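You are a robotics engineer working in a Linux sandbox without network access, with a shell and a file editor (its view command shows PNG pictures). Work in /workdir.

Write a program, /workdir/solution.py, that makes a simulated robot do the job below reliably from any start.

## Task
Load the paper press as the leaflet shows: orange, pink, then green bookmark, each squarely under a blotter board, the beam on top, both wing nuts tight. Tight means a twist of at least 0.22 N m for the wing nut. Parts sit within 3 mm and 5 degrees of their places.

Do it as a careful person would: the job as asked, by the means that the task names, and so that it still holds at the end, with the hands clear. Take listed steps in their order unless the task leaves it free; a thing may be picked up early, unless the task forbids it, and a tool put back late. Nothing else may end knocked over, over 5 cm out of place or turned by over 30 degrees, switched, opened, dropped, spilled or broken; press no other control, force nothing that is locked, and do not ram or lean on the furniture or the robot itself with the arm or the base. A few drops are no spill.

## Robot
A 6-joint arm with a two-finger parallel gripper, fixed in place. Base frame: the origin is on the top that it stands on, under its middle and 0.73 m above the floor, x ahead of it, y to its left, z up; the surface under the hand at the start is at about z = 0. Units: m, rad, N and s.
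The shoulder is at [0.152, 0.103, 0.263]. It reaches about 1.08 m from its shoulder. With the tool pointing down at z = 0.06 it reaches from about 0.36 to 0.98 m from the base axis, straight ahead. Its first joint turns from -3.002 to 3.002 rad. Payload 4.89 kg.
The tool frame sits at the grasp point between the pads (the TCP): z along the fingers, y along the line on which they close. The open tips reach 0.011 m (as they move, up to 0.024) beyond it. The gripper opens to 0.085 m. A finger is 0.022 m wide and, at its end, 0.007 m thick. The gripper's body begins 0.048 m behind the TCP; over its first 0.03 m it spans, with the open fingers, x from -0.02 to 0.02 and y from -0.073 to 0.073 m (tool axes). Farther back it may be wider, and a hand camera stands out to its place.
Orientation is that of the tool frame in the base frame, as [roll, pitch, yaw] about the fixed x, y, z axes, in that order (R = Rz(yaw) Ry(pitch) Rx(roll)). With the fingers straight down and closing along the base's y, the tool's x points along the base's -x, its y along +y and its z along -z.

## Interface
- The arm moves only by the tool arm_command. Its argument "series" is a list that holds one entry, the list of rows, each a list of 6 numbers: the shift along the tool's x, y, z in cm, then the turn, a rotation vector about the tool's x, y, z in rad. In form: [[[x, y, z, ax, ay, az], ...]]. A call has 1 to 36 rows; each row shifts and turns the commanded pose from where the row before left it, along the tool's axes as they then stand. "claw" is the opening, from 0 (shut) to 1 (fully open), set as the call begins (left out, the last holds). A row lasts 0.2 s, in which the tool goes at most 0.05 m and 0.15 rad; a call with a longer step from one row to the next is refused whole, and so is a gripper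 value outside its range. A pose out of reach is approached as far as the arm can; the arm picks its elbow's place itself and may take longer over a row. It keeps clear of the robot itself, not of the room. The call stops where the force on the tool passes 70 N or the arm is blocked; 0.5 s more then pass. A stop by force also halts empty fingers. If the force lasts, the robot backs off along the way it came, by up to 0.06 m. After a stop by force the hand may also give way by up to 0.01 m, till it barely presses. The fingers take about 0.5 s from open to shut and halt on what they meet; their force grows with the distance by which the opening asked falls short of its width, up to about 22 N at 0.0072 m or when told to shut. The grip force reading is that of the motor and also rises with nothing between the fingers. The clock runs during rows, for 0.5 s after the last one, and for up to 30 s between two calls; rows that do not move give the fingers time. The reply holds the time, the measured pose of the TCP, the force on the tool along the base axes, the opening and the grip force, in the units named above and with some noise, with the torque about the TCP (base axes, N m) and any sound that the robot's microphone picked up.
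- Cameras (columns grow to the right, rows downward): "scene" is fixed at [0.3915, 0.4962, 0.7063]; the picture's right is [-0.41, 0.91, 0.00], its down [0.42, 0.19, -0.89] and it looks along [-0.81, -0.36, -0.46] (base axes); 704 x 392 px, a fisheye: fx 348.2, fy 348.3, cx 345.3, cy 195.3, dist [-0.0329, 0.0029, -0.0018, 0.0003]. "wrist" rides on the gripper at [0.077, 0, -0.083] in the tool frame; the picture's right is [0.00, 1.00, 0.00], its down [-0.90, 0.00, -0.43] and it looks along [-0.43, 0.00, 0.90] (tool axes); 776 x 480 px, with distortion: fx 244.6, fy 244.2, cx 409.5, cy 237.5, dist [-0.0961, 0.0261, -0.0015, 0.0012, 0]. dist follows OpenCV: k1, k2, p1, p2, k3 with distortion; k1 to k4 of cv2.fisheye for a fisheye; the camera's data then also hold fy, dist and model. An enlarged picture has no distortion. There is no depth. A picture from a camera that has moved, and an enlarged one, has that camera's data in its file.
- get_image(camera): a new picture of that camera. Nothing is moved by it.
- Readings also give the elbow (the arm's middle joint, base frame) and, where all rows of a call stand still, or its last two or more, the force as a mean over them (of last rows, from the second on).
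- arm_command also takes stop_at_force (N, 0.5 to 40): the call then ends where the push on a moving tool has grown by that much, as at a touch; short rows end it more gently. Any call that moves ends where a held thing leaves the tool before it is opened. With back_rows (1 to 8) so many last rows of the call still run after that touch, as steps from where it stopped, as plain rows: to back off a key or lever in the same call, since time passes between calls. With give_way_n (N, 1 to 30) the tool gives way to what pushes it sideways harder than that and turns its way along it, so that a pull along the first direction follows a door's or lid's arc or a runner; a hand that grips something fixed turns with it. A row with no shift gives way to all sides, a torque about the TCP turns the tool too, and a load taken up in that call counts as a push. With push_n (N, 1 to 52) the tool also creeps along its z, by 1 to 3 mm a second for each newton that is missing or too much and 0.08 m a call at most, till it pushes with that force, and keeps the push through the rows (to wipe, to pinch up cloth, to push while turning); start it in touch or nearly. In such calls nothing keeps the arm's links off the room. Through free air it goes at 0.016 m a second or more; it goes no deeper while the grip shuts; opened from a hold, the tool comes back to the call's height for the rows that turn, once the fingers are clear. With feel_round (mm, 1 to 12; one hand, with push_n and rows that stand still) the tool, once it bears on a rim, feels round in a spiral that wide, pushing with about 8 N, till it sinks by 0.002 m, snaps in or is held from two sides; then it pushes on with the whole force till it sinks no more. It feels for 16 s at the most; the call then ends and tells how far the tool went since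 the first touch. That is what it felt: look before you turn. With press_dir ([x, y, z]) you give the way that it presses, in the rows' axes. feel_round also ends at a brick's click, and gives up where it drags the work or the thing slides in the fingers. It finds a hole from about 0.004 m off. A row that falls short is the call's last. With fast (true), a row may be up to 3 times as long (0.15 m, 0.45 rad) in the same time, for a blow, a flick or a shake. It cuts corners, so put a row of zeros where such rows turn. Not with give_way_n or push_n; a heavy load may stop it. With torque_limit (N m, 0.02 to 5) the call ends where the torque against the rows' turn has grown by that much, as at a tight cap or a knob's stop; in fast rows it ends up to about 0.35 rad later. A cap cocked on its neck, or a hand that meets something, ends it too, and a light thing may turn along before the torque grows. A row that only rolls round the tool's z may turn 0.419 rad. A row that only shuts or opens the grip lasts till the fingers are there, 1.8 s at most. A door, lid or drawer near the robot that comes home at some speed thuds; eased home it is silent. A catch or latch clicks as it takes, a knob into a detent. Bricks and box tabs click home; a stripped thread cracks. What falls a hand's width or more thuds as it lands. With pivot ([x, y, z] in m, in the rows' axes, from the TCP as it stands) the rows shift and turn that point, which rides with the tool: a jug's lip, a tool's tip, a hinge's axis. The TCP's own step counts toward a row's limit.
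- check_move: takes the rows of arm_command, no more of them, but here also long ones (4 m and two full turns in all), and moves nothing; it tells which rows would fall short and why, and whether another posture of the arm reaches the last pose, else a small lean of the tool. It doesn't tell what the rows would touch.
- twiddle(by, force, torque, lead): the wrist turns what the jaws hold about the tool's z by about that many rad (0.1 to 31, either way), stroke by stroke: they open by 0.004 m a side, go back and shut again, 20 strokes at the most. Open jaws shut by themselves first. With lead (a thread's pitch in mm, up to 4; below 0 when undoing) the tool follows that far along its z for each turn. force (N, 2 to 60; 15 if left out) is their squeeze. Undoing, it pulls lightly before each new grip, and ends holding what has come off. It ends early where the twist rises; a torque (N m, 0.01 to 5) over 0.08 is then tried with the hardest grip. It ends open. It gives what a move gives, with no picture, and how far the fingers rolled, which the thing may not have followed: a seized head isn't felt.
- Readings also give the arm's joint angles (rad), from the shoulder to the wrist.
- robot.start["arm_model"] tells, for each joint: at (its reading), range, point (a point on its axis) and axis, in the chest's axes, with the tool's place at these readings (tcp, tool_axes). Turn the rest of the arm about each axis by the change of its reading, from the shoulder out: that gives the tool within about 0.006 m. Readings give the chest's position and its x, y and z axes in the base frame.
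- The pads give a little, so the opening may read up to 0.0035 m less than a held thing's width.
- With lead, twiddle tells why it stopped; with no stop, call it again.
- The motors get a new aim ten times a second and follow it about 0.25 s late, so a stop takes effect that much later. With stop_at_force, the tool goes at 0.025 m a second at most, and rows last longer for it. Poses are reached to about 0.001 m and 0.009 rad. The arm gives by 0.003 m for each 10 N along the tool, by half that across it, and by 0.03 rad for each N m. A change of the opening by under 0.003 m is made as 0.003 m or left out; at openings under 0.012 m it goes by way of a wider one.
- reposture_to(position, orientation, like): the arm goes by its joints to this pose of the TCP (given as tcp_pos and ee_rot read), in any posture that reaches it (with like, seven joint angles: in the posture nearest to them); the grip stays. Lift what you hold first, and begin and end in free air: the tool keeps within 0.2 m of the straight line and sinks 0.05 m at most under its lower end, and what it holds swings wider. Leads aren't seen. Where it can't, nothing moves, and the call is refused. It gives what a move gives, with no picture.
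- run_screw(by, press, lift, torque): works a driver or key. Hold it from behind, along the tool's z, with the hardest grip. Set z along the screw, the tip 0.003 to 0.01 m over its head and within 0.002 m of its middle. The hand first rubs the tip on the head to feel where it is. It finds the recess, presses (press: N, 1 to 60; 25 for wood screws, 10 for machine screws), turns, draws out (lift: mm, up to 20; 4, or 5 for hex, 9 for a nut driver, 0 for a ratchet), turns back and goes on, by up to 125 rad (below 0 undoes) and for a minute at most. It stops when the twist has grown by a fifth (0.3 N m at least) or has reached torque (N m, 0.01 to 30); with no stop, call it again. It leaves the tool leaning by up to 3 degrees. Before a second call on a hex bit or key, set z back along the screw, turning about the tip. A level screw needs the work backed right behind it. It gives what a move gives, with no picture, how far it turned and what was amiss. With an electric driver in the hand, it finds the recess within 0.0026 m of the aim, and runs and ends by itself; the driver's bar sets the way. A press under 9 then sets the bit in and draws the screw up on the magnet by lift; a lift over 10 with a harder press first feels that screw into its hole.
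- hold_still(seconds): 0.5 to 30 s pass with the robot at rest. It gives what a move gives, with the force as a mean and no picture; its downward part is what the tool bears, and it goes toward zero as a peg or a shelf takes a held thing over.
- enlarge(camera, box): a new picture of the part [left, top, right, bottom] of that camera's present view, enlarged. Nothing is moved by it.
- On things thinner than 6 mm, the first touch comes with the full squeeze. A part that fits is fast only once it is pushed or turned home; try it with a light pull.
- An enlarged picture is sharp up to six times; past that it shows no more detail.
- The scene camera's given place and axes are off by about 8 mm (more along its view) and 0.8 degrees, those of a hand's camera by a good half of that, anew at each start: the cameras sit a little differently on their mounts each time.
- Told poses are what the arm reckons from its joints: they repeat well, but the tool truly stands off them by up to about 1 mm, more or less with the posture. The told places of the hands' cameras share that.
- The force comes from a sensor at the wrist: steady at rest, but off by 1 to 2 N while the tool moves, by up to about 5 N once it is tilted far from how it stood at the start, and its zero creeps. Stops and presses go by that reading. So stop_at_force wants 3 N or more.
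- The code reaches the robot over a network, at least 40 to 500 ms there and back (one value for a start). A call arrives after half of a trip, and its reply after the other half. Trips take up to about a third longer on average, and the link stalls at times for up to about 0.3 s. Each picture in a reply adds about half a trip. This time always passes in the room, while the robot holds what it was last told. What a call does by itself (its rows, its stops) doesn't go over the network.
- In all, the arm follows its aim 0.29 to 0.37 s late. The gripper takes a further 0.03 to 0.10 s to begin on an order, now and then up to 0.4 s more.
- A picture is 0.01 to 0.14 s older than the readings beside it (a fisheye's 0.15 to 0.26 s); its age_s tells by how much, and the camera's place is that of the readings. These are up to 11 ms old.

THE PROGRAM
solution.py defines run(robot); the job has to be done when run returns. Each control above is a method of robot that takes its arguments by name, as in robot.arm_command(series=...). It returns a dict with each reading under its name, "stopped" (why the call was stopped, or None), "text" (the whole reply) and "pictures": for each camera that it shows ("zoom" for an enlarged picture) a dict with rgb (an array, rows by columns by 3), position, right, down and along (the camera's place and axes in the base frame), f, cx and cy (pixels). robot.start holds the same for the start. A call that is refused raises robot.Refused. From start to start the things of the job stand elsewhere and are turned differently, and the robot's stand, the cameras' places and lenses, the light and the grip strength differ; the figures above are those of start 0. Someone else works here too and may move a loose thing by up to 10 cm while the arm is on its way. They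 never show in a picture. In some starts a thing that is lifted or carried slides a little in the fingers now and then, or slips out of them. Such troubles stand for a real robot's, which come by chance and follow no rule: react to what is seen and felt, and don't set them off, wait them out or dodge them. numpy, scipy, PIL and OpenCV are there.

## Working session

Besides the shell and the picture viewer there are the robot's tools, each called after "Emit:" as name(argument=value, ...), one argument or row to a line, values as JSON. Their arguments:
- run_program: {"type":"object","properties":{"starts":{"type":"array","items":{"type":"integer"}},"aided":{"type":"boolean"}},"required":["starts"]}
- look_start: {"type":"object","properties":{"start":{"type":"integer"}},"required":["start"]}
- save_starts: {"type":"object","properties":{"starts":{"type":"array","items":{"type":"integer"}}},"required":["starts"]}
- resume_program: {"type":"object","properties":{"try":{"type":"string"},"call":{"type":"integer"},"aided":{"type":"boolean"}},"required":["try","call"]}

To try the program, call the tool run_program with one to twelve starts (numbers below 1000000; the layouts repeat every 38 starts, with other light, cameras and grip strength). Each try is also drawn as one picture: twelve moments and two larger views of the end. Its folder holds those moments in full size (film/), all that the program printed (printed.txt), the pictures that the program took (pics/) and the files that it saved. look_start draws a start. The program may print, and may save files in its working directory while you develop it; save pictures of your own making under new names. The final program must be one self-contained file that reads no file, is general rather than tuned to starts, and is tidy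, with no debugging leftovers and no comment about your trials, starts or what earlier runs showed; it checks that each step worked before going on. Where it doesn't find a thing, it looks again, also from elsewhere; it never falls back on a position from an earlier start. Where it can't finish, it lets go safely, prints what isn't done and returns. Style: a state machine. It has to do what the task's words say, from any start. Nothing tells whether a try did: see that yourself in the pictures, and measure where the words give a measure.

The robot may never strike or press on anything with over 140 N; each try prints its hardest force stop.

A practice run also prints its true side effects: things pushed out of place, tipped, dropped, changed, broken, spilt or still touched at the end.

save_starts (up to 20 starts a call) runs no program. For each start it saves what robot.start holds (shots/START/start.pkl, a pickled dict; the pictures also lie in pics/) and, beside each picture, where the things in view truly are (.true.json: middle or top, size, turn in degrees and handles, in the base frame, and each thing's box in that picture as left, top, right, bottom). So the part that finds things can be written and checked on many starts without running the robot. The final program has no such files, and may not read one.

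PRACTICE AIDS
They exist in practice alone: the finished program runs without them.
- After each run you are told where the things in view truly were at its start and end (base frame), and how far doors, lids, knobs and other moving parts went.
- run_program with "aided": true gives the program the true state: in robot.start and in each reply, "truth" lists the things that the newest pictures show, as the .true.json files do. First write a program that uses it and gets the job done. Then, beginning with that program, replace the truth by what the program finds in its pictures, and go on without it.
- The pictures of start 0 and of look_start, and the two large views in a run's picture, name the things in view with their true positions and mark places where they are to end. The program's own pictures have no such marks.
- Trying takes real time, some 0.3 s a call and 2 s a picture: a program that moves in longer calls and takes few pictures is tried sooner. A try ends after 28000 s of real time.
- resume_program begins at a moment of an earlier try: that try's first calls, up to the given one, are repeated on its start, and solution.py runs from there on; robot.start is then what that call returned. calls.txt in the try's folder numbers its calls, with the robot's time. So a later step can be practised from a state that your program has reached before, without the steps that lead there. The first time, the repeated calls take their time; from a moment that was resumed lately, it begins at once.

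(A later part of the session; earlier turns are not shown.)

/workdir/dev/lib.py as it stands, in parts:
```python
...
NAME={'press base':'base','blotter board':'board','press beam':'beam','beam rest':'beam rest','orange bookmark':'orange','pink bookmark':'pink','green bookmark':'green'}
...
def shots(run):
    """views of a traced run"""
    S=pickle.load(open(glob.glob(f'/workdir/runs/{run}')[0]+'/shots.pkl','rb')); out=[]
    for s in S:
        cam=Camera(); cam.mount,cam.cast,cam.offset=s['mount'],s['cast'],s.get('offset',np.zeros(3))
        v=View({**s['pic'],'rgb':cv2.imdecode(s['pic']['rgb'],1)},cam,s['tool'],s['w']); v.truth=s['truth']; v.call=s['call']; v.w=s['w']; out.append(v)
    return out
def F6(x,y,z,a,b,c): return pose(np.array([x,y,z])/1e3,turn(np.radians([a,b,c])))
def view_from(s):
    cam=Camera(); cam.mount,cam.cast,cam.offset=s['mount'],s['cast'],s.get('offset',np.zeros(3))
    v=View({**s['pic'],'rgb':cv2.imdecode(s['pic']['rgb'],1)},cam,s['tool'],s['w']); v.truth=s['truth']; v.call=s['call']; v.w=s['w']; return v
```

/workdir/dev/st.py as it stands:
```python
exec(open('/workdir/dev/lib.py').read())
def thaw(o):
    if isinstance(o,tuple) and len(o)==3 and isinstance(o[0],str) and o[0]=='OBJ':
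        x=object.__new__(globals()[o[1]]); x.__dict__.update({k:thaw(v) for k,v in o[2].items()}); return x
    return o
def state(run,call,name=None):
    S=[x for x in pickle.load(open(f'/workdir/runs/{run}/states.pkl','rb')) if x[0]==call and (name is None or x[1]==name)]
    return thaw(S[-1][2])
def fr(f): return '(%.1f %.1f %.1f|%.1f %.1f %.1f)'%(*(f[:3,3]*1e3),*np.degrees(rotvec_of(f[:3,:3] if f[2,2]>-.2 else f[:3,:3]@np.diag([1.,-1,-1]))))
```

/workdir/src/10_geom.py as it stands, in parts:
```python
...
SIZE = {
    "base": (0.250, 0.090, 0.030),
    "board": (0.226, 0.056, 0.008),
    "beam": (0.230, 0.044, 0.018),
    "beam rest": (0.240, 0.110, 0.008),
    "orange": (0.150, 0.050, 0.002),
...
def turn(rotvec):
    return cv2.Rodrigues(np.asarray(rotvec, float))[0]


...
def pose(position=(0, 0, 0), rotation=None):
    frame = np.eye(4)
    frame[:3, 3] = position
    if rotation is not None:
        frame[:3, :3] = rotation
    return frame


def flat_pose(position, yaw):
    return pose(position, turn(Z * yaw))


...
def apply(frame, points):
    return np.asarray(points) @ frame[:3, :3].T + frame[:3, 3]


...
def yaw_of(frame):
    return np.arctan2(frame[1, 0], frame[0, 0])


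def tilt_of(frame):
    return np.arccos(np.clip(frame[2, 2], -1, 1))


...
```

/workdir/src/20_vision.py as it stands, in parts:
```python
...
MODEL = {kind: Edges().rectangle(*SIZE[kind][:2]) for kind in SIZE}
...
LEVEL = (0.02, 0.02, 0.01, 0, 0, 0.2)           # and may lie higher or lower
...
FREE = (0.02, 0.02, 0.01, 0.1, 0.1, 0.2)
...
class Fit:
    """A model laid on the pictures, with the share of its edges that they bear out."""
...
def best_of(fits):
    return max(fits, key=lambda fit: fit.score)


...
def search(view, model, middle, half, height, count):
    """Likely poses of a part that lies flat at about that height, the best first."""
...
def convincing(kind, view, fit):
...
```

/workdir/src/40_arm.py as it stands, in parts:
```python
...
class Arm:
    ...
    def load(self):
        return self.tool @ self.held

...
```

```bash
cd /workdir && cat > dev/t_flat.py <<'EOF'
exec(open('/workdir/dev/st.py').read())
import re
from multiprocessing import Pool
def new_fit(views, kind, seed):
    flat = flat_pose(seed[:3, 3], yaw_of(seed))
    level = Fit(views, MODEL[kind], flat, LEVEL)
    if level.score > 0.88 or kind == "base":
        return level
    starts = [level.frame, seed] + [flat @ pose(rotation=turn(X * roll)) for roll in (0.6, -0.6, 0.3, -0.3)]
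    aslant = best_of(Fit(views, MODEL[kind], start, FREE, (8, 5, 5, 3, 1.5, 1)) for start in starts)
    return aslant if aslant.score > level.score + 0.1 else level
def one(d):
    out=[]
    try: L=open(d+'/log.txt').read().split('\n'); SH=pickle.load(open(d+'/shots.pkl','rb'))
    except Exception: return out
    for i,l in enumerate(L):
        m=re.match(r'> inspect (\w+) \((.*?)\)',l)
        if not m: continue
        g=F6(*map(float,re.split(r'[ |]',m[2])))
        if tilt_of(g)<0.02 or tilt_of(g)>1.6: continue
        P=[int(x[1]) for k in L[i+1:i+12] for x in [re.search(r'picture (\d+)$',k)] if x][:2]
        if len(P)<2: continue
        V=[view_from(SH[p]) for p in P]; kind=m[1]
        if not V[0].truth: continue
        T=[t for t in V[1].truth if NAME.get(t['name'])==kind]
        if not T: continue
        t=min(T,key=lambda t:np.linalg.norm(t['centre']-g[:3,3])); r=[]
        for f in (fit_part,new_fit):
            fit=f(V,kind,g); r.append('tilt %4.1f err %4.1f s%.2f %s'%(np.degrees(tilt_of(fit.frame)),1e3*np.linalg.norm(apply(fit.frame,(0,0,-SIZE[kind][2]/2))-t['centre']),fit.score,'Y' if convincing(kind,V[1],fit) else 'n'))
        out.append('%s %s true %d seed %.0f | %s'%(d.split('/')[-1],kind,t['tilt'],np.degrees(tilt_of(g)),' | '.join(r)))
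    return out
for r in sum(Pool(4).map(one,sorted(glob.glob('/workdir/runs/0[345]*'))),[]): print(r)
EOF
python dev/t_flat.py
```

```text
033_start0 board true 9 seed 8 | tilt  8.1 err  0.5 s0.98 Y | tilt  9.1 err  0.4 s0.98 Y
033_start0 board true 9 seed 8 | tilt  8.1 err  0.4 s0.99 Y | tilt  9.2 err  0.3 s0.99 Y
033_start0 board true 0 seed 8 | tilt  0.1 err  0.9 s1.00 Y | tilt  0.1 err  0.9 s1.00 Y
033_start14 beam true 0 seed 1 | tilt  1.5 err  1.4 s0.90 Y | tilt  0.0 err  1.5 s0.91 Y
035_start12 green true 0 seed 23 | tilt 13.5 err 10.6 s0.55 n | tilt  0.0 err  5.7 s0.91 n
035_start12 green true 0 seed 23 | tilt 17.2 err 16.0 s0.56 n | tilt  0.0 err  5.9 s0.96 n
035_start12 green true 0 seed 21 | tilt  1.0 err  1.3 s0.93 Y | tilt  0.0 err  5.8 s0.94 n
035_start12 green true 38 seed 37 | tilt 38.4 err  1.4 s0.94 Y | tilt 38.4 err  1.4 s0.94 Y
035_start12 green true 38 seed 38 | tilt 38.4 err  1.5 s0.95 Y | tilt 37.8 err  1.4 s0.83 Y
035_start12 green true 38 seed 38 | tilt 38.4 err  1.3 s0.94 Y | tilt 37.8 err  1.2 s0.90 Y
035_start12 green true 38 seed 38 | tilt 38.4 err 52.4 s0.29 n | tilt  0.0 err 49.9 s0.27 n
035_start4 beam true 11 seed 20 | tilt 13.7 err 28.8 s0.38 n | tilt  0.0 err 28.7 s0.39 n
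035_start4 beam true 12 seed 5 | tilt 15.8 err  1.4 s0.87 Y | tilt 15.5 err  1.4 s0.89 Y
035_start4 beam true 0 seed 16 | tilt  5.6 err  0.8 s0.82 Y | tilt  5.6 err  0.8 s0.83 Y
035_start4 beam true 0 seed 6 | tilt  5.6 err  1.4 s0.75 Y | tilt  0.0 err  0.6 s0.73 Y
035_start4 beam true 0 seed 6 | tilt  5.6 err  1.1 s0.83 Y | tilt  0.0 err  0.6 s0.74 Y
035_start4 beam true 0 seed 6 | tilt  5.6 err  1.4 s0.80 Y | tilt  0.0 err  0.7 s0.75 Y
035_start4 beam true 0 seed 6 | tilt  5.6 err 25.6 s0.19 n | tilt  0.0 err 26.5 s0.15 n
035_start4 beam true 0 seed 5 | tilt  5.3 err  1.2 s0.90 Y | tilt  4.9 err  1.2 s0.90 Y
035_start4 beam true 0 seed 5 | tilt  5.4 err  1.0 s0.85 Y | tilt  5.4 err  0.9 s0.85 Y
035_start4 beam true 0 seed 5 | tilt  5.3 err 46.9 s0.28 n | tilt  0.0 err 46.9 s0.29 n
035_start4 beam true 0 seed 5 | tilt  5.4 err  1.1 s0.79 Y | tilt  6.1 err  1.2 s0.79 Y
035_start4 beam true 0 seed 5 | tilt  5.4 err  1.1 s0.83 Y | tilt  0.0 err  0.5 s0.74 Y
035_start4 beam true 0 seed 5 | tilt  5.4 err 46.5 s0.28 n | tilt  0.0 err 46.6 s0.28 n
035_start4 beam true 0 seed 6 | tilt  5.6 err  1.3 s0.83 Y | tilt  6.0 err  1.3 s0.83 Y
035_start4 beam true 0 seed 6 | tilt  5.6 err  1.3 s0.89 Y | tilt  5.9 err  1.3 s0.87 Y
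035_start4 beam true 0 seed 6 | tilt  5.6 err 47.1 s0.28 n | tilt  0.0 err 47.1 s0.29 n
035_start4 beam true 0 seed 6 | tilt  6.0 err  1.4 s0.84 Y | tilt  6.1 err  1.4 s0.85 Y
035_start4 beam true 0 seed 6 | tilt  6.0 err  1.2 s0.84 Y | tilt  5.9 err  1.2 s0.83 Y
035_start4 beam true 0 seed 6 | tilt  6.0 err 48.2 s0.30 n | tilt  0.0 err 48.2 s0.30 n
035_start4 beam true 0 seed 6 | tilt  5.7 err  0.8 s0.87 Y | tilt  5.7 err  0.8 s0.87 Y
035_start4 beam true 0 seed 6 | tilt  5.7 err  0.9 s0.86 Y | tilt  5.3 err  0.9 s0.86 Y
035_start4 beam true 0 seed 6 | tilt  5.7 err 47.5 s0.28 n | tilt  0.0 err 47.4 s0.28 n
035_start4 beam true 0 seed 6 | tilt  5.6 err  1.3 s0.82 Y | tilt  5.7 err  1.3 s0.84 Y
035_start4 beam true 0 seed 6 | tilt  5.6 err  1.1 s0.84 Y | tilt  6.0 err  1.1 s0.85 Y
035_start4 beam true 0 seed 6 | tilt  5.6 err 48.0 s0.28 n | tilt  0.0 err 47.8 s0.28 n
036_start12 pink true 0 seed 13 | tilt  0.4 err  1.5 s1.00 Y | tilt  0.0 err  1.6 s1.00 Y
036_start8 beam true 47 seed 16 | tilt 36.9 err 75.0 s0.25 n | tilt 52.7 err 72.2 s0.27 n
036_start8 beam true 47 seed 8 | tilt  8.0 err 81.4 s0.20 n | tilt  0.0 err 82.9 s0.29 n
036_start8 beam true 47 seed 33 | tilt 33.4 err 42.6 s0.22 n | tilt  0.0 err 41.8 s0.26 n
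036_start8 beam true 47 seed 44 | tilt 52.9 err 203.0 s0.43 n | tilt  0.0 err 211.9 s0.38 n
036_start8 beam true 47 seed 30 | tilt 64.3 err 205.5 s0.36 n | tilt 18.4 err 203.8 s0.32 n
036_start8 beam true 47 seed 29 | tilt 63.6 err 192.2 s0.28 n | tilt  0.0 err 197.5 s0.17 n
036_start8 beam true 47 seed 8 | tilt 39.2 err 29.6 s0.37 n | tilt 39.4 err 29.4 s0.37 n
038_start24 pink true 5 seed 4 | tilt  5.2 err  1.7 s1.00 Y | tilt  5.2 err  1.7 s1.00 Y
042_start39 orange true 0 seed 3 | tilt  3.3 err 279.0 s0.46 n | tilt  0.0 err 278.8 s0.52 n
042_start39 orange true 0 seed 3 | tilt  3.0 err 279.2 s0.50 n | tilt  0.0 err 278.7 s0.52 n
042_start39 orange true 0 seed 9 | tilt  9.2 err 279.4 s0.41 n | tilt  0.0 err 278.7 s0.49 n
042_start39 orange true 0 seed 5 | tilt  4.8 err 279.9 s0.51 n | tilt  0.0 err 278.8 s0.52 n
042_start39 orange true 0 seed 3 | tilt  3.3 err 279.1 s0.49 n | tilt  0.0 err 278.6 s0.52 n
042_start39 orange true 0 seed 2 | tilt  1.7 err 278.9 s0.51 n | tilt  0.0 err 278.6 s0.52 n
042_start39 orange true 0 seed 8 | tilt  8.2 err 277.9 s0.51 n | tilt  0.0 err 278.7 s0.52 n
042_start39 orange true 0 seed 4 | tilt  5.2 err 277.9 s0.55 n | tilt  0.0 err 278.6 s0.51 n
042_start39 orange true 0 seed 2 | tilt  2.1 err 279.2 s0.50 n | tilt  0.0 err 278.7 s0.52 n
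042_start39 orange true 0 seed 10 | tilt  6.4 err 277.7 s0.55 n | tilt  0.0 err 278.6 s0.51 n
042_start39 orange true 0 seed 3 | tilt  3.4 err 279.4 s0.50 n | tilt  0.0 err 278.6 s0.52 n
042_start39 orange true 0 seed 9 | tilt  5.4 err 277.9 s0.57 n | tilt  0.0 err 278.7 s0.53 n
042_start39 orange true 0 seed 8 | tilt  5.9 err 277.9 s0.55 n | tilt  0.0 err 278.8 s0.49 n
042_start64 beam true 0 seed 11 | tilt 36.0 err 187.3 s0.44 n | tilt  0.0 err 193.2 s0.42 n
042_start64 beam true 0 seed 37 | tilt 33.2 err 53.5 s0.42 n | tilt  7.9 err 63.7 s0.47 n
042_start64 beam true 0 seed 29 | tilt 45.6 err 216.3 s0.41 n | tilt 42.7 err 234.7 s0.51 n
042_start64 beam true 0 seed 28 | tilt 28.3 err 61.8 s0.36 n | tilt  7.7 err 66.6 s0.43 n
042_start64 beam true 0 seed 40 | tilt 40.5 err 331.5 s0.32 n | tilt 46.0 err 332.8 s0.45 n
042_start64 beam true 0 seed 36 | tilt  1.8 err  2.5 s0.85 n | tilt  1.7 err  2.5 s0.85 n
042_start64 beam true 0 seed 11 | tilt 11.2 err 194.4 s0.35 n | tilt  0.0 err 196.9 s0.42 n
042_start64 beam true 0 seed 29 | tilt  1.4 err 219.9 s0.39 n | tilt 43.5 err 234.1 s0.51 n
042_start64 beam true 0 seed 36 | tilt 36.2 err 33.1 s0.23 n | tilt  0.0 err 33.9 s0.19 n
042_start64 beam true 0 seed 41 | tilt 41.1 err 333.2 s0.33 n | tilt 44.4 err 346.7 s0.43 n
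042_start64 beam true 0 seed 18 | tilt 21.6 err 60.7 s0.39 n | tilt 20.7 err 60.8 s0.36 n
042_start64 beam true 0 seed 34 | tilt 34.5 err 59.7 s0.39 n | tilt 31.0 err 70.2 s0.48 n
042_start64 beam true 0 seed 29 | tilt  3.1 err 220.3 s0.39 n | tilt 43.5 err 234.1 s0.49 n
042_start64 beam true 0 seed 43 | tilt 43.3 err 60.8 s0.33 n | tilt 16.5 err 66.0 s0.39 n
042_start64 beam true 0 seed 10 | tilt 10.3 err 64.1 s0.27 n | tilt 13.1 err 63.3 s0.30 n
042_start64 beam true 0 seed 46 | tilt 41.4 err 348.5 s0.36 n | tilt  0.0 err 331.6 s0.40 n
042_start64 beam true 0 seed 11 | tilt 36.3 err 190.7 s0.53 n | tilt 36.2 err 190.7 s0.52 n
042_start64 beam true 0 seed 29 | tilt 28.8 err 215.5 s0.34 n | tilt 45.7 err 215.0 s0.43 n
042_start64 beam true 0 seed 40 | tilt 39.8 err 331.2 s0.32 n | tilt  0.0 err 332.5 s0.34 n
042_start64 beam true 0 seed 11 | tilt 36.1 err 190.7 s0.42 n | tilt  0.0 err 194.8 s0.39 n
042_start64 beam true 0 seed 28 | tilt  0.6 err 220.1 s0.39 n | tilt 45.8 err 214.7 s0.41 n
042_start64 beam true 0 seed 44 | tilt 84.7 err 344.7 s0.58 n | tilt 47.3 err 333.6 s0.43 n
042_start64 beam true 0 seed 34 | tilt 28.0 err 71.5 s0.48 n | tilt 28.4 err 70.4 s0.47 n
042_start64 beam true 0 seed 11 | tilt 35.8 err 190.7 s0.48 n | tilt 35.8 err 190.6 s0.50 n
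042_start64 beam true 0 seed 21 | tilt 50.0 err 230.1 s0.37 n | tilt 46.0 err 214.8 s0.40 n
042_start64 beam true 0 seed 45 | tilt 84.9 err 344.1 s0.53 n | tilt 47.1 err 333.5 s0.43 n
042_start64 beam true 0 seed 24 | tilt 24.1 err 58.7 s0.27 n | tilt 14.7 err 56.6 s0.32 n
042_start64 beam true 0 seed 34 | tilt 25.9 err 71.2 s0.48 n | tilt 48.4 err 45.2 s0.49 n
042_start64 beam true 0 seed 21 | tilt 49.6 err 231.4 s0.36 n | tilt 49.2 err 232.4 s0.40 n
042_start64 beam true 0 seed 11 | tilt 11.2 err 193.5 s0.33 n | tilt 35.8 err 190.8 s0.49 n
042_start64 beam true 0 seed 39 | tilt 38.9 err 332.7 s0.30 n | tilt 47.1 err 331.9 s0.43 n
042_start64 beam true 0 seed 67 | tilt 60.7 err 222.8 s0.37 n | tilt  0.0 err 215.2 s0.22 n
042_start64 beam true 0 seed 29 | tilt 46.5 err 216.6 s0.41 n | tilt 43.0 err 234.5 s0.49 n
042_start64 beam true 0 seed 47 | tilt 47.2 err 333.8 s0.40 n | tilt 47.5 err 333.0 s0.45 n
042_start64 beam true 0 seed 13 | tilt 36.9 err 105.5 s0.28 n | tilt 39.0 err 99.3 s0.32 n
042_start64 beam true 0 seed 28 | tilt 27.4 err 206.4 s0.51 n | tilt 27.3 err 206.4 s0.52 n
042_start64 beam true 0 seed 48 | tilt 46.3 err 329.6 s0.41 n | tilt 48.8 err 329.5 s0.38 n
042_start64 beam true 0 seed 29 | tilt  1.1 err 220.3 s0.39 n | tilt 43.2 err 234.7 s0.51 n
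042_start64 beam true 0 seed 6 | tilt  5.6 err 47.5 s0.31 n | tilt  0.0 err 54.8 s0.39 n
042_start64 beam true 0 seed 41 | tilt 41.0 err 331.4 s0.30 n | tilt 46.2 err 332.7 s0.44 n
042_start64 beam true 0 seed 35 | tilt 69.8 err 48.7 s0.46 n | tilt 36.7 err 62.1 s0.34 n
042_start64 beam true 0 seed 29 | tilt 46.0 err 216.9 s0.40 n | tilt 43.2 err 234.7 s0.53 n
042_start64 beam true 0 seed 45 | tilt 44.6 err 61.3 s0.32 n | tilt  0.0 err 55.4 s0.34 n
042_start64 beam true 0 seed 34 | tilt 25.8 err 72.1 s0.51 n | tilt 48.9 err 45.3 s0.51 n
042_start64 beam true 0 seed 29 | tilt  1.6 err 220.7 s0.40 n | tilt 42.4 err 235.4 s0.49 n
042_start64 beam true 0 seed 40 | tilt 47.6 err 334.3 s0.45 n | tilt 47.5 err 334.2 s0.43 n
042_start64 beam true 0 seed 38 | tilt 26.1 err 206.7 s0.51 n | tilt 26.0 err 206.7 s0.51 n
042_start64 beam true 0 seed 35 | tilt 25.2 err 69.5 s0.48 n | tilt 50.2 err 50.1 s0.29 n
042_start64 beam true 0 seed 29 | tilt  1.8 err 220.5 s0.39 n | tilt 42.7 err 234.8 s0.47 n
042_start64 beam true 0 seed 37 | tilt 48.2 err 338.1 s0.43 n | tilt 48.4 err 333.8 s0.45 n
042_start64 beam true 0 seed 29 | tilt 45.1 err 214.9 s0.44 n | tilt 45.1 err 214.9 s0.44 n
042_start64 beam true 0 seed 28 | tilt 26.1 err 207.3 s0.51 n | tilt 26.1 err 207.4 s0.52 n
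042_start64 beam true 0 seed 34 | tilt 39.2 err 75.3 s0.49 n | tilt 37.4 err 62.7 s0.48 n
042_start64 beam true 0 seed 29 | tilt 46.0 err 216.6 s0.40 n | tilt 42.9 err 234.8 s0.49 n
042_start64 beam true 0 seed 41 | tilt 41.4 err 329.0 s0.34 n | tilt  0.0 err 331.2 s0.39 n
042_start64 beam true 0 seed 46 | tilt 55.3 err  7.3 s0.37 n | tilt 45.0 err  4.1 s0.39 n
042_start64 beam true 0 seed 11 | tilt 32.6 err 209.2 s0.47 n | tilt  0.0 err 196.9 s0.42 n
042_start64 beam true 0 seed 29 | tilt 46.2 err 216.9 s0.40 n | tilt 43.1 err 234.6 s0.51 n
042_start64 beam true 0 seed 41 | tilt 41.5 err 333.9 s0.28 n | tilt 44.3 err 346.8 s0.41 n
042_start64 beam true 0 seed 11 | tilt 11.0 err 194.1 s0.34 n | tilt  0.0 err 196.9 s0.42 n
042_start64 beam true 0 seed 29 | tilt  2.1 err 220.4 s0.39 n | tilt 42.7 err 234.6 s0.51 n
042_start64 beam true 0 seed 29 | tilt  0.8 err 220.0 s0.39 n | tilt 42.9 err 234.6 s0.47 n
042_start64 beam true 0 seed 45 | tilt 84.9 err 344.3 s0.56 n | tilt 46.5 err 333.1 s0.44 n
042_start64 beam true 0 seed 12 | tilt 35.6 err 191.2 s0.45 n | tilt  0.0 err 197.0 s0.42 n
042_start64 beam true 0 seed 21 | tilt 49.4 err 232.6 s0.42 n | tilt 45.5 err 214.6 s0.40 n
042_start64 beam true 0 seed 36 | tilt 31.7 err 52.9 s0.38 n | tilt 50.4 err 55.5 s0.28 n
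042_start64 beam true 0 seed 29 | tilt  1.1 err 220.6 s0.39 n | tilt 42.8 err 235.3 s0.48 n
042_start64 beam true 0 seed 45 | tilt 84.7 err 344.7 s0.62 n | tilt  0.0 err 338.5 s0.31 n
042_start64 beam true 0 seed 46 | tilt 45.7 err 23.4 s0.27 n | tilt 44.1 err  4.5 s0.40 n
042_start64 beam true 0 seed 20 | tilt 49.3 err 230.8 s0.36 n | tilt  3.3 err 235.5 s0.38 n
042_start64 beam true 0 seed 40 | tilt 47.1 err 334.7 s0.45 n | tilt 47.1 err 334.6 s0.45 n
042_start64 beam true 0 seed 34 | tilt 26.5 err 71.2 s0.49 n | tilt 26.5 err 71.3 s0.49 n
042_start64 beam true 0 seed 29 | tilt  1.4 err 220.9 s0.39 n | tilt 42.8 err 235.6 s0.51 n
042_start64 beam true 0 seed 49 | tilt  1.7 err 333.1 s0.36 n | tilt  0.0 err 331.5 s0.37 n
042_start64 beam true 0 seed 24 | tilt 23.7 err 59.7 s0.35 n | tilt 14.4 err 57.0 s0.33 n
042_start64 beam true 0 seed 11 | tilt 32.9 err 209.0 s0.48 n | tilt  0.0 err 197.0 s0.42 n
042_start64 beam true 0 seed 29 | tilt 45.3 err 215.1 s0.42 n | tilt 43.3 err 234.6 s0.50 n
042_start64 beam true 0 seed 45 | tilt 84.9 err 344.1 s0.57 n | tilt  0.0 err 338.9 s0.31 n
042_start64 beam true 0 seed 1 | tilt  1.1 err 55.0 s0.40 n | tilt  0.0 err 55.3 s0.40 n
042_start64 beam true 0 seed 35 | tilt 69.4 err 50.9 s0.41 n | tilt 35.5 err 61.3 s0.37 n
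042_start64 beam true 0 seed 29 | tilt 45.4 err 214.8 s0.42 n | tilt 45.4 err 214.8 s0.42 n
042_start64 beam true 0 seed 45 | tilt 44.7 err 62.7 s0.32 n | tilt  0.0 err 55.5 s0.24 n
042_start64 beam true 0 seed 47 | tilt 47.3 err 330.0 s0.35 n | tilt 49.6 err 329.9 s0.35 n
042_start64 beam true 0 seed 35 | tilt 38.0 err 68.1 s0.38 n | tilt 37.2 err 69.6 s0.45 n
042_start64 beam true 0 seed 11 | tilt 36.0 err 190.6 s0.49 n | tilt  0.0 err 195.9 s0.37 n
042_start64 beam true 0 seed 29 | tilt 28.8 err 215.3 s0.33 n | tilt 43.6 err 234.2 s0.47 n
042_start64 beam true 0 seed 38 | tilt 23.7 err 65.4 s0.35 n | tilt 47.3 err 59.2 s0.27 n
042_start64 beam true 0 seed 45 | tilt 27.2 err 53.7 s0.47 n | tilt  0.0 err 60.8 s0.23 n
042_start64 beam true 0 seed 38 | tilt 26.7 err 205.9 s0.52 n | tilt 27.1 err 205.6 s0.53 n
042_start64 beam true 0 seed 35 | tilt 24.4 err 72.4 s0.49 n | tilt 48.0 err 46.7 s0.51 n
042_start64 beam true 0 seed 29 | tilt  1.6 err 220.5 s0.39 n | tilt 42.8 err 235.1 s0.47 n
042_start64 beam true 0 seed 40 | tilt 40.5 err 332.8 s0.31 n | tilt 44.6 err 346.2 s0.40 n
042_start64 beam true 0 seed 38 | tilt 37.8 err 54.5 s0.26 n | tilt 46.3 err 59.9 s0.28 n
042_start64 beam true 0 seed 11 | tilt 11.1 err 194.4 s0.35 n | tilt  0.0 err 196.9 s0.42 n
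042_start64 beam true 0 seed 41 | tilt 40.7 err 329.0 s0.32 n | tilt  0.0 err 331.1 s0.38 n
044_start122 beam true 0 seed 2 | tilt  0.9 err  1.3 s0.91 Y | tilt  0.0 err  1.0 s0.89 Y
044_start127 beam true 0 seed 2 | tilt  1.1 err  2.8 s0.93 Y | tilt  0.0 err  2.4 s0.91 Y
044_start39 orange true 0 seed 8 | tilt  1.1 err  1.3 s0.82 Y | tilt  0.0 err  1.3 s0.80 Y
044_start39 board true 0 seed 25 | tilt 24.6 err 173.9 s0.26 n | tilt  0.0 err 176.3 s0.28 n
045_start123 pink true 5 seed 5 | tilt  5.3 err  0.9 s0.96 Y | tilt  5.2 err  0.9 s0.95 Y
045_start123 pink true 5 seed 5 | tilt  5.3 err  0.8 s0.97 Y | tilt  5.3 err  0.8 s0.97 Y
047_start176 orange true 0 seed 88 | tilt 88.3 err 210.5 s0.08 n | tilt  0.0 err 207.6 s0.00 n
053_start176 beam true 0 seed 1 | tilt  1.5 err 10.3 s0.88 Y | tilt  0.0 err 10.3 s0.89 Y
053_start176 beam true 0 seed 1 | tilt  1.5 err 10.1 s0.85 Y | tilt  0.0 err 10.1 s0.84 Y
053_start176 beam true 0 seed 1 | tilt  1.5 err 10.5 s0.89 Y | tilt  0.0 err 10.4 s0.89 Y
053_start176 beam true 0 seed 1 | tilt  1.5 err 10.6 s0.89 Y | tilt  0.0 err 10.5 s0.87 Y
053_start176 beam true 0 seed 1 | tilt  1.5 err 10.5 s0.89 Y | tilt  0.0 err 10.5 s0.89 Y
058_start232 beam true 0 seed 2 | tilt  1.2 err  1.2 s0.93 Y | tilt  0.0 err  1.1 s0.90 Y
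058_start244 beam true 0 seed 9 | tilt  9.2 err  1.2 s0.74 Y | tilt  0.0 err  1.0 s0.79 Y
058_start244 beam true 0 seed 9 | tilt  9.2 err  1.2 s0.75 Y | tilt  0.0 err  1.4 s0.79 Y
058_start244 beam true 0 seed 9 | tilt  0.4 err  0.7 s0.82 Y | tilt  0.0 err  0.6 s0.83 Y
058_start256 beam true 0 seed 1 | tilt  0.7 err  1.2 s0.88 Y | tilt  0.0 err  1.1 s0.86 Y
058_start262 beam true 0 seed 1 | tilt  0.7 err  1.6 s0.92 Y | tilt  0.7 err  1.6 s0.92 Y
```

```bash
cd /workdir && ls && wc -l src/*.py && cat build.py && cat dev/sub.py && grep -n "def measure_held" -A45 src/60_job.py && grep -n "def fit_part" -A40 src/20_vision.py
```

```text
build.py
dev
pics
runs
shots
solution.py
src
start0
tab.py
    17 src/00_head.py
   183 src/10_geom.py
   450 src/20_vision.py
   162 src/30_nuts.py
   224 src/40_arm.py
   132 src/50_plan.py
   845 src/60_job.py
  2013 total
"""build.py [extra.py ...] [RUN:call[:state] ...] : solution.py = src/*.py (+ test drivers) (+ states to resume from)"""
import sys,glob,pickle,base64,zlib
s=''.join(open(f).read() for f in sorted(glob.glob('/workdir/src/*.py')))
R=[]
for a in sys.argv[1:]:
    if ':' in a:
        run,call,*name=a.split(':'); S=[x for x in pickle.load(open(f'/workdir/runs/{run}/states.pkl','rb')) if x[0]==int(call) and (not name or x[1]==name[0])][-1]
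        print('resume',S[:2]); R.append(S)
if R: s+='\nimport pickle,base64,zlib\n_RESUMES=pickle.loads(zlib.decompress(base64.b64decode(%r)))\n'%base64.b64encode(zlib.compress(pickle.dumps(R)))
for f in sys.argv[1:]:
    if ':' not in f: s+='\n\n'+open(f).read()
open('/workdir/solution.py','w').write(s)
compile(s,'solution.py','exec')
print(len(s.splitlines()),'lines')
def sub(p,*pairs):
    p='/workdir/'+p; s=open(p).read()
    for a,b in pairs:
        assert a in s,'MISSING: '+a
        s=s.replace(a,b)
    open(p,'w').write(s)
def between(p,a,b,new):
    """replace from marker a up to (not incl.) marker b"""
    p='/workdir/'+p; s=open(p).read(); i=s.index(a); j=s.index(b,i) if b else len(s)
    open(p,'w').write(s[:i]+new+s[j:])
259:    def measure_held(self):
260-        """Finds how the held flat part sits in the fingers; tells by how much that is news."""
261-        guess = self.arm.load
262-        view = self.arm.zoom(around(guess, self.kind, 0.008))
263-        changes = [(slide, 0, 0, 0, pitch, 0) for pitch in (0, -0.08, 0.08, -0.2, 0.2) for slide in (0, -0.008, 0.008)]
264-        best = Fit([view], MODEL[self.kind], guess, HELD, (1.5, 1))
265-        for change in changes:
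266-            if best.score > 0.85 and best.sides.min() > 0.4:
267-                break
268-            fit = Fit([view], MODEL[self.kind], nudged(guess, np.array(change)), HELD, (5, 3, 3, 1.5, 1))
269-            best = fit if fit.score > best.score + 0.02 else best
270-        if best.score < 0.55:
271-            raise Setback(f"the {NAMES[self.kind]} is not seen in the fingers")
272-        before, self.arm.held = self.arm.held, inverse(self.arm.tool) @ best.frame
273-        return np.abs(apply(before, HOLES) - apply(self.arm.held, HOLES)).max()
274-
275-    # ---- states: each does a step, checks it and names the next state
276-
277-    def choose(self):
278-        if self.press is None:
279-            return self.find_press
280-        if self.layers == 0 and len(self.standing) < 2 and self.idle < NUT_PATIENCE:
281-            return self.find_nut
282-        if not self.stacked:
283-            return self.find_part
284-        if self.stud is not None:
285-            return self.find_nut if self.threaded[self.stud] is None else self.screw_down
286-        return self.tighten if self.tight < len(TIGHTENING) else self.finish
287-
288-    def find_press(self):
289-        arm = self.arm
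290-        arm.go(shifted(arm.tool, Z * max(0.35 - arm.tool[2, 3], 0)))
291-        arm.swing_toward(WORK_MIDDLE)
292-        arm.visit(pose(WORK_MIDDLE + (0.1, 0, 0.38), pointing_down(np.pi, -0.4)), FULL_OPENING)
293-        arm.camera.cast = colour_cast(arm.look(), WORK_MIDDLE)
294-        for self.press in self.sightings("base", [SIZE["base"][2]]):
295-            self.press[2, 3] = SIZE["base"][2]
296-            views = []
297-            for *place, heading, lean in ((0, -0.08, 0.14, 0, 0), (0, 0.1, 0.14, 0, 0), (-0.03, 0, 0.14, np.pi / 2, 0),
298-                                          (0.02, 0, 0.2, 0, -0.4), (0, 0, 0.14, -np.pi / 2, 0), (-0.01, 0, 0.12, 0, 0)):
299-                arm.visit(self.press @ pose(place, pointing_down(heading, lean)))
300-                views.append(arm.zoom(around_press(self.press)))
301-            self.press = calibrate(arm.camera, views, self.press)
302-            if self.press is not None:
303-                self.press = self.fit_press(views[-1], self.press).frame
304-                return self.survey
--
687:    def measure_held_nut(self):
688-        """Finds how the nut sits in the fingers; tells whether it hangs straight enough for a stud."""
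689-        view = self.arm.zoom(apply(self.arm.load, box_corners((-0.028, -0.015, -0.003), (0.028, 0.015, 0.025))))
690-        view.hidden[:] = 0
691-        guess = view.tool @ self.arm.held
692-        close = NutView(view, apply(guess, NUT_MIDDLE))
693-        fit = fit_nut([close], [guess], (0.003, 0.003, 0, 0.2, 0, 0.02)) if close.valid else None
694-        if fit is None:
695-            return False
696-        slide = apply(fit.frame, NUT_MIDDLE) - apply(guess, NUT_MIDDLE)
697-        self.arm.held = inverse(view.tool) @ shifted(guess, slide)
698-        return np.linalg.norm(slide) < 0.003 and tilt_of(fit.frame) < 0.08
699-
700-    def start_nut(self):
701-        """Sets the held nut on the free stud and works it down to where the thread begins."""
702-        arm, stud = self.arm, apply(self.press, STUDS[self.stud])
703-        axes = pointing_down(yaw_of(self.press) + 1.0)
704-        for offset in PROBES[1:]:
705-            arm.travel(pose(stud + 0.012 * Z - axes @ arm.held[:3, 3], axes), step=0.03)
706-            if not self.measure_held_nut():
707-                raise Setback("the wing nut hangs askew in the fingers")
708-            on_top = pose(stud + offset - axes @ arm.held[:3, 3], axes)
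709-            arm.move(shifted(on_top, 0.003 * Z), step=0.01, tolerance=0.0006)
710-            if not arm.feel(shifted(on_top, -(LEAD_IN + 0.004) * Z), 4, 0.002):
711-                arm.lift(0.02, 4)
712-                raise Setback("the wing nut did not meet its stud")
713-            for _ in range(5):
714-                if on_top[2, 3] - arm.tool[2, 3] > LEAD_IN - 0.002:
715-                    yaw = yaw_of(inverse(self.press) @ arm.load)
716-                    self.threaded[self.stud], arm.held = flat_pose(STUDS[self.stud] - LEAD_IN * Z, yaw), None
717-                    return self.screw_down
718-                if not arm.roll_by(0.6, 0.1, push_n=5, torque_limit=0.15):
719-                    break
720-            arm.lift(0.012, 4)
721-        raise Setback("the wing nut did not go onto its stud")
722-
723-    def reach_round(self, index, quarter):
724-        """Brings the open fingers round a nut on its stud, with the wrist wound back.  They close
725-        along the wings (quarter 1) or across them (quarter 0)."""
726-        arm, nut = self.arm, self.press @ self.threaded[index]
727-        grips = [nut @ pose(Z * NUT_GRIP_HEIGHT, pointing_down((quarter + half) * np.pi / 2)) for half in (0, 2)]
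728-        grip = min(grips, key=lambda grip: (arm.roll_at(grip) + ROLL_LIMIT) % (2 * np.pi))
729-        arm.grip(NUT_SPAN + 0.011)
730-        if apart(arm.tool, grip) < 0.006 and arm.tool[2, 3] < grip[2, 3] + 0.004:
731-            arm.roll_by(arm.roll_at(grip) - arm.roll)
732-            arm.move(grip, tolerance=0.001)
387:def fit_part(views, kind, seed):
388-    """A flat part fitted from a seed: level where that suits the pictures, else aslant."""
389-    level = Fit(views, MODEL[kind], seed, LEVEL)
390-    if level.score > 0.88 or kind == "base":
391-        return level
392-    starts = [level.frame] + [seed @ pose(rotation=turn(X * roll)) for roll in (0.6, -0.6, 0.3, -0.3)]
393-    aslant = best_of(Fit(views, MODEL[kind], start, FREE, (8, 5, 5, 3, 1.5, 1)) for start in starts)
394-    return aslant if aslant.score > level.score + 0.1 else level
395-
396-
397-def likeliest_place(view, kind, frame):
398-    """The frame, unless a place close by suits the picture clearly better: the edges of a
399-    bookmark that lies askew are easily mixed up with the frame printed under it."""
400-    seeds = [frame] + search(view, MODEL[kind], frame[:3, 3], 0.025, frame[2, 3], 6)
401-    given, *rivals = (Fit([view], MODEL[kind], seed, LYING, (3, 1.5, 1)) for seed in seeds)
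402-    best = best_of(rivals)
403-    return same_way_round(best.frame, frame[:3, 0]) if best.score > max(given.score + 0.12, 0.8) else frame
404-
405-
406-def find_parts(view, kind, middle, half, heights):
407-    """All parts of a kind that the picture shows around a place, the clearest first."""
408-    fits = [fit_part([view], kind, seed) for height in heights
409-            for seed in search(view, MODEL[kind], np.asarray(middle), half, height, 12)
410-            if looks_like(kind, view, seed)]
411-    distinct = []
412-    for fit in sorted(fits, key=lambda fit: -fit.score):
413-        if (convincing(kind, view, fit) and -0.006 < fit.frame[2, 3] < 0.11
414-                and all(apart(fit.frame, other) > 0.025 for other in distinct)):
415-            distinct.append(same_way_round(fit.frame))
416-    return distinct
417-
418-
419-def colour_cast(view, middle):
420-    """The camera's colour cast, taken from the grey top around a place."""
421-    rgb, seen, _ = view.from_above(middle, (0.3, 0.4), 0, 0.004)
422-    colour = np.log(rgb[seen] + 8)
423-    return np.median(colour - colour.mean(1, keepdims=True), 0)
424-
425-
426-def calibrate(camera, views, frame):
427-    """Finds the camera's error on its mount from pictures of the base's printed outline taken
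```

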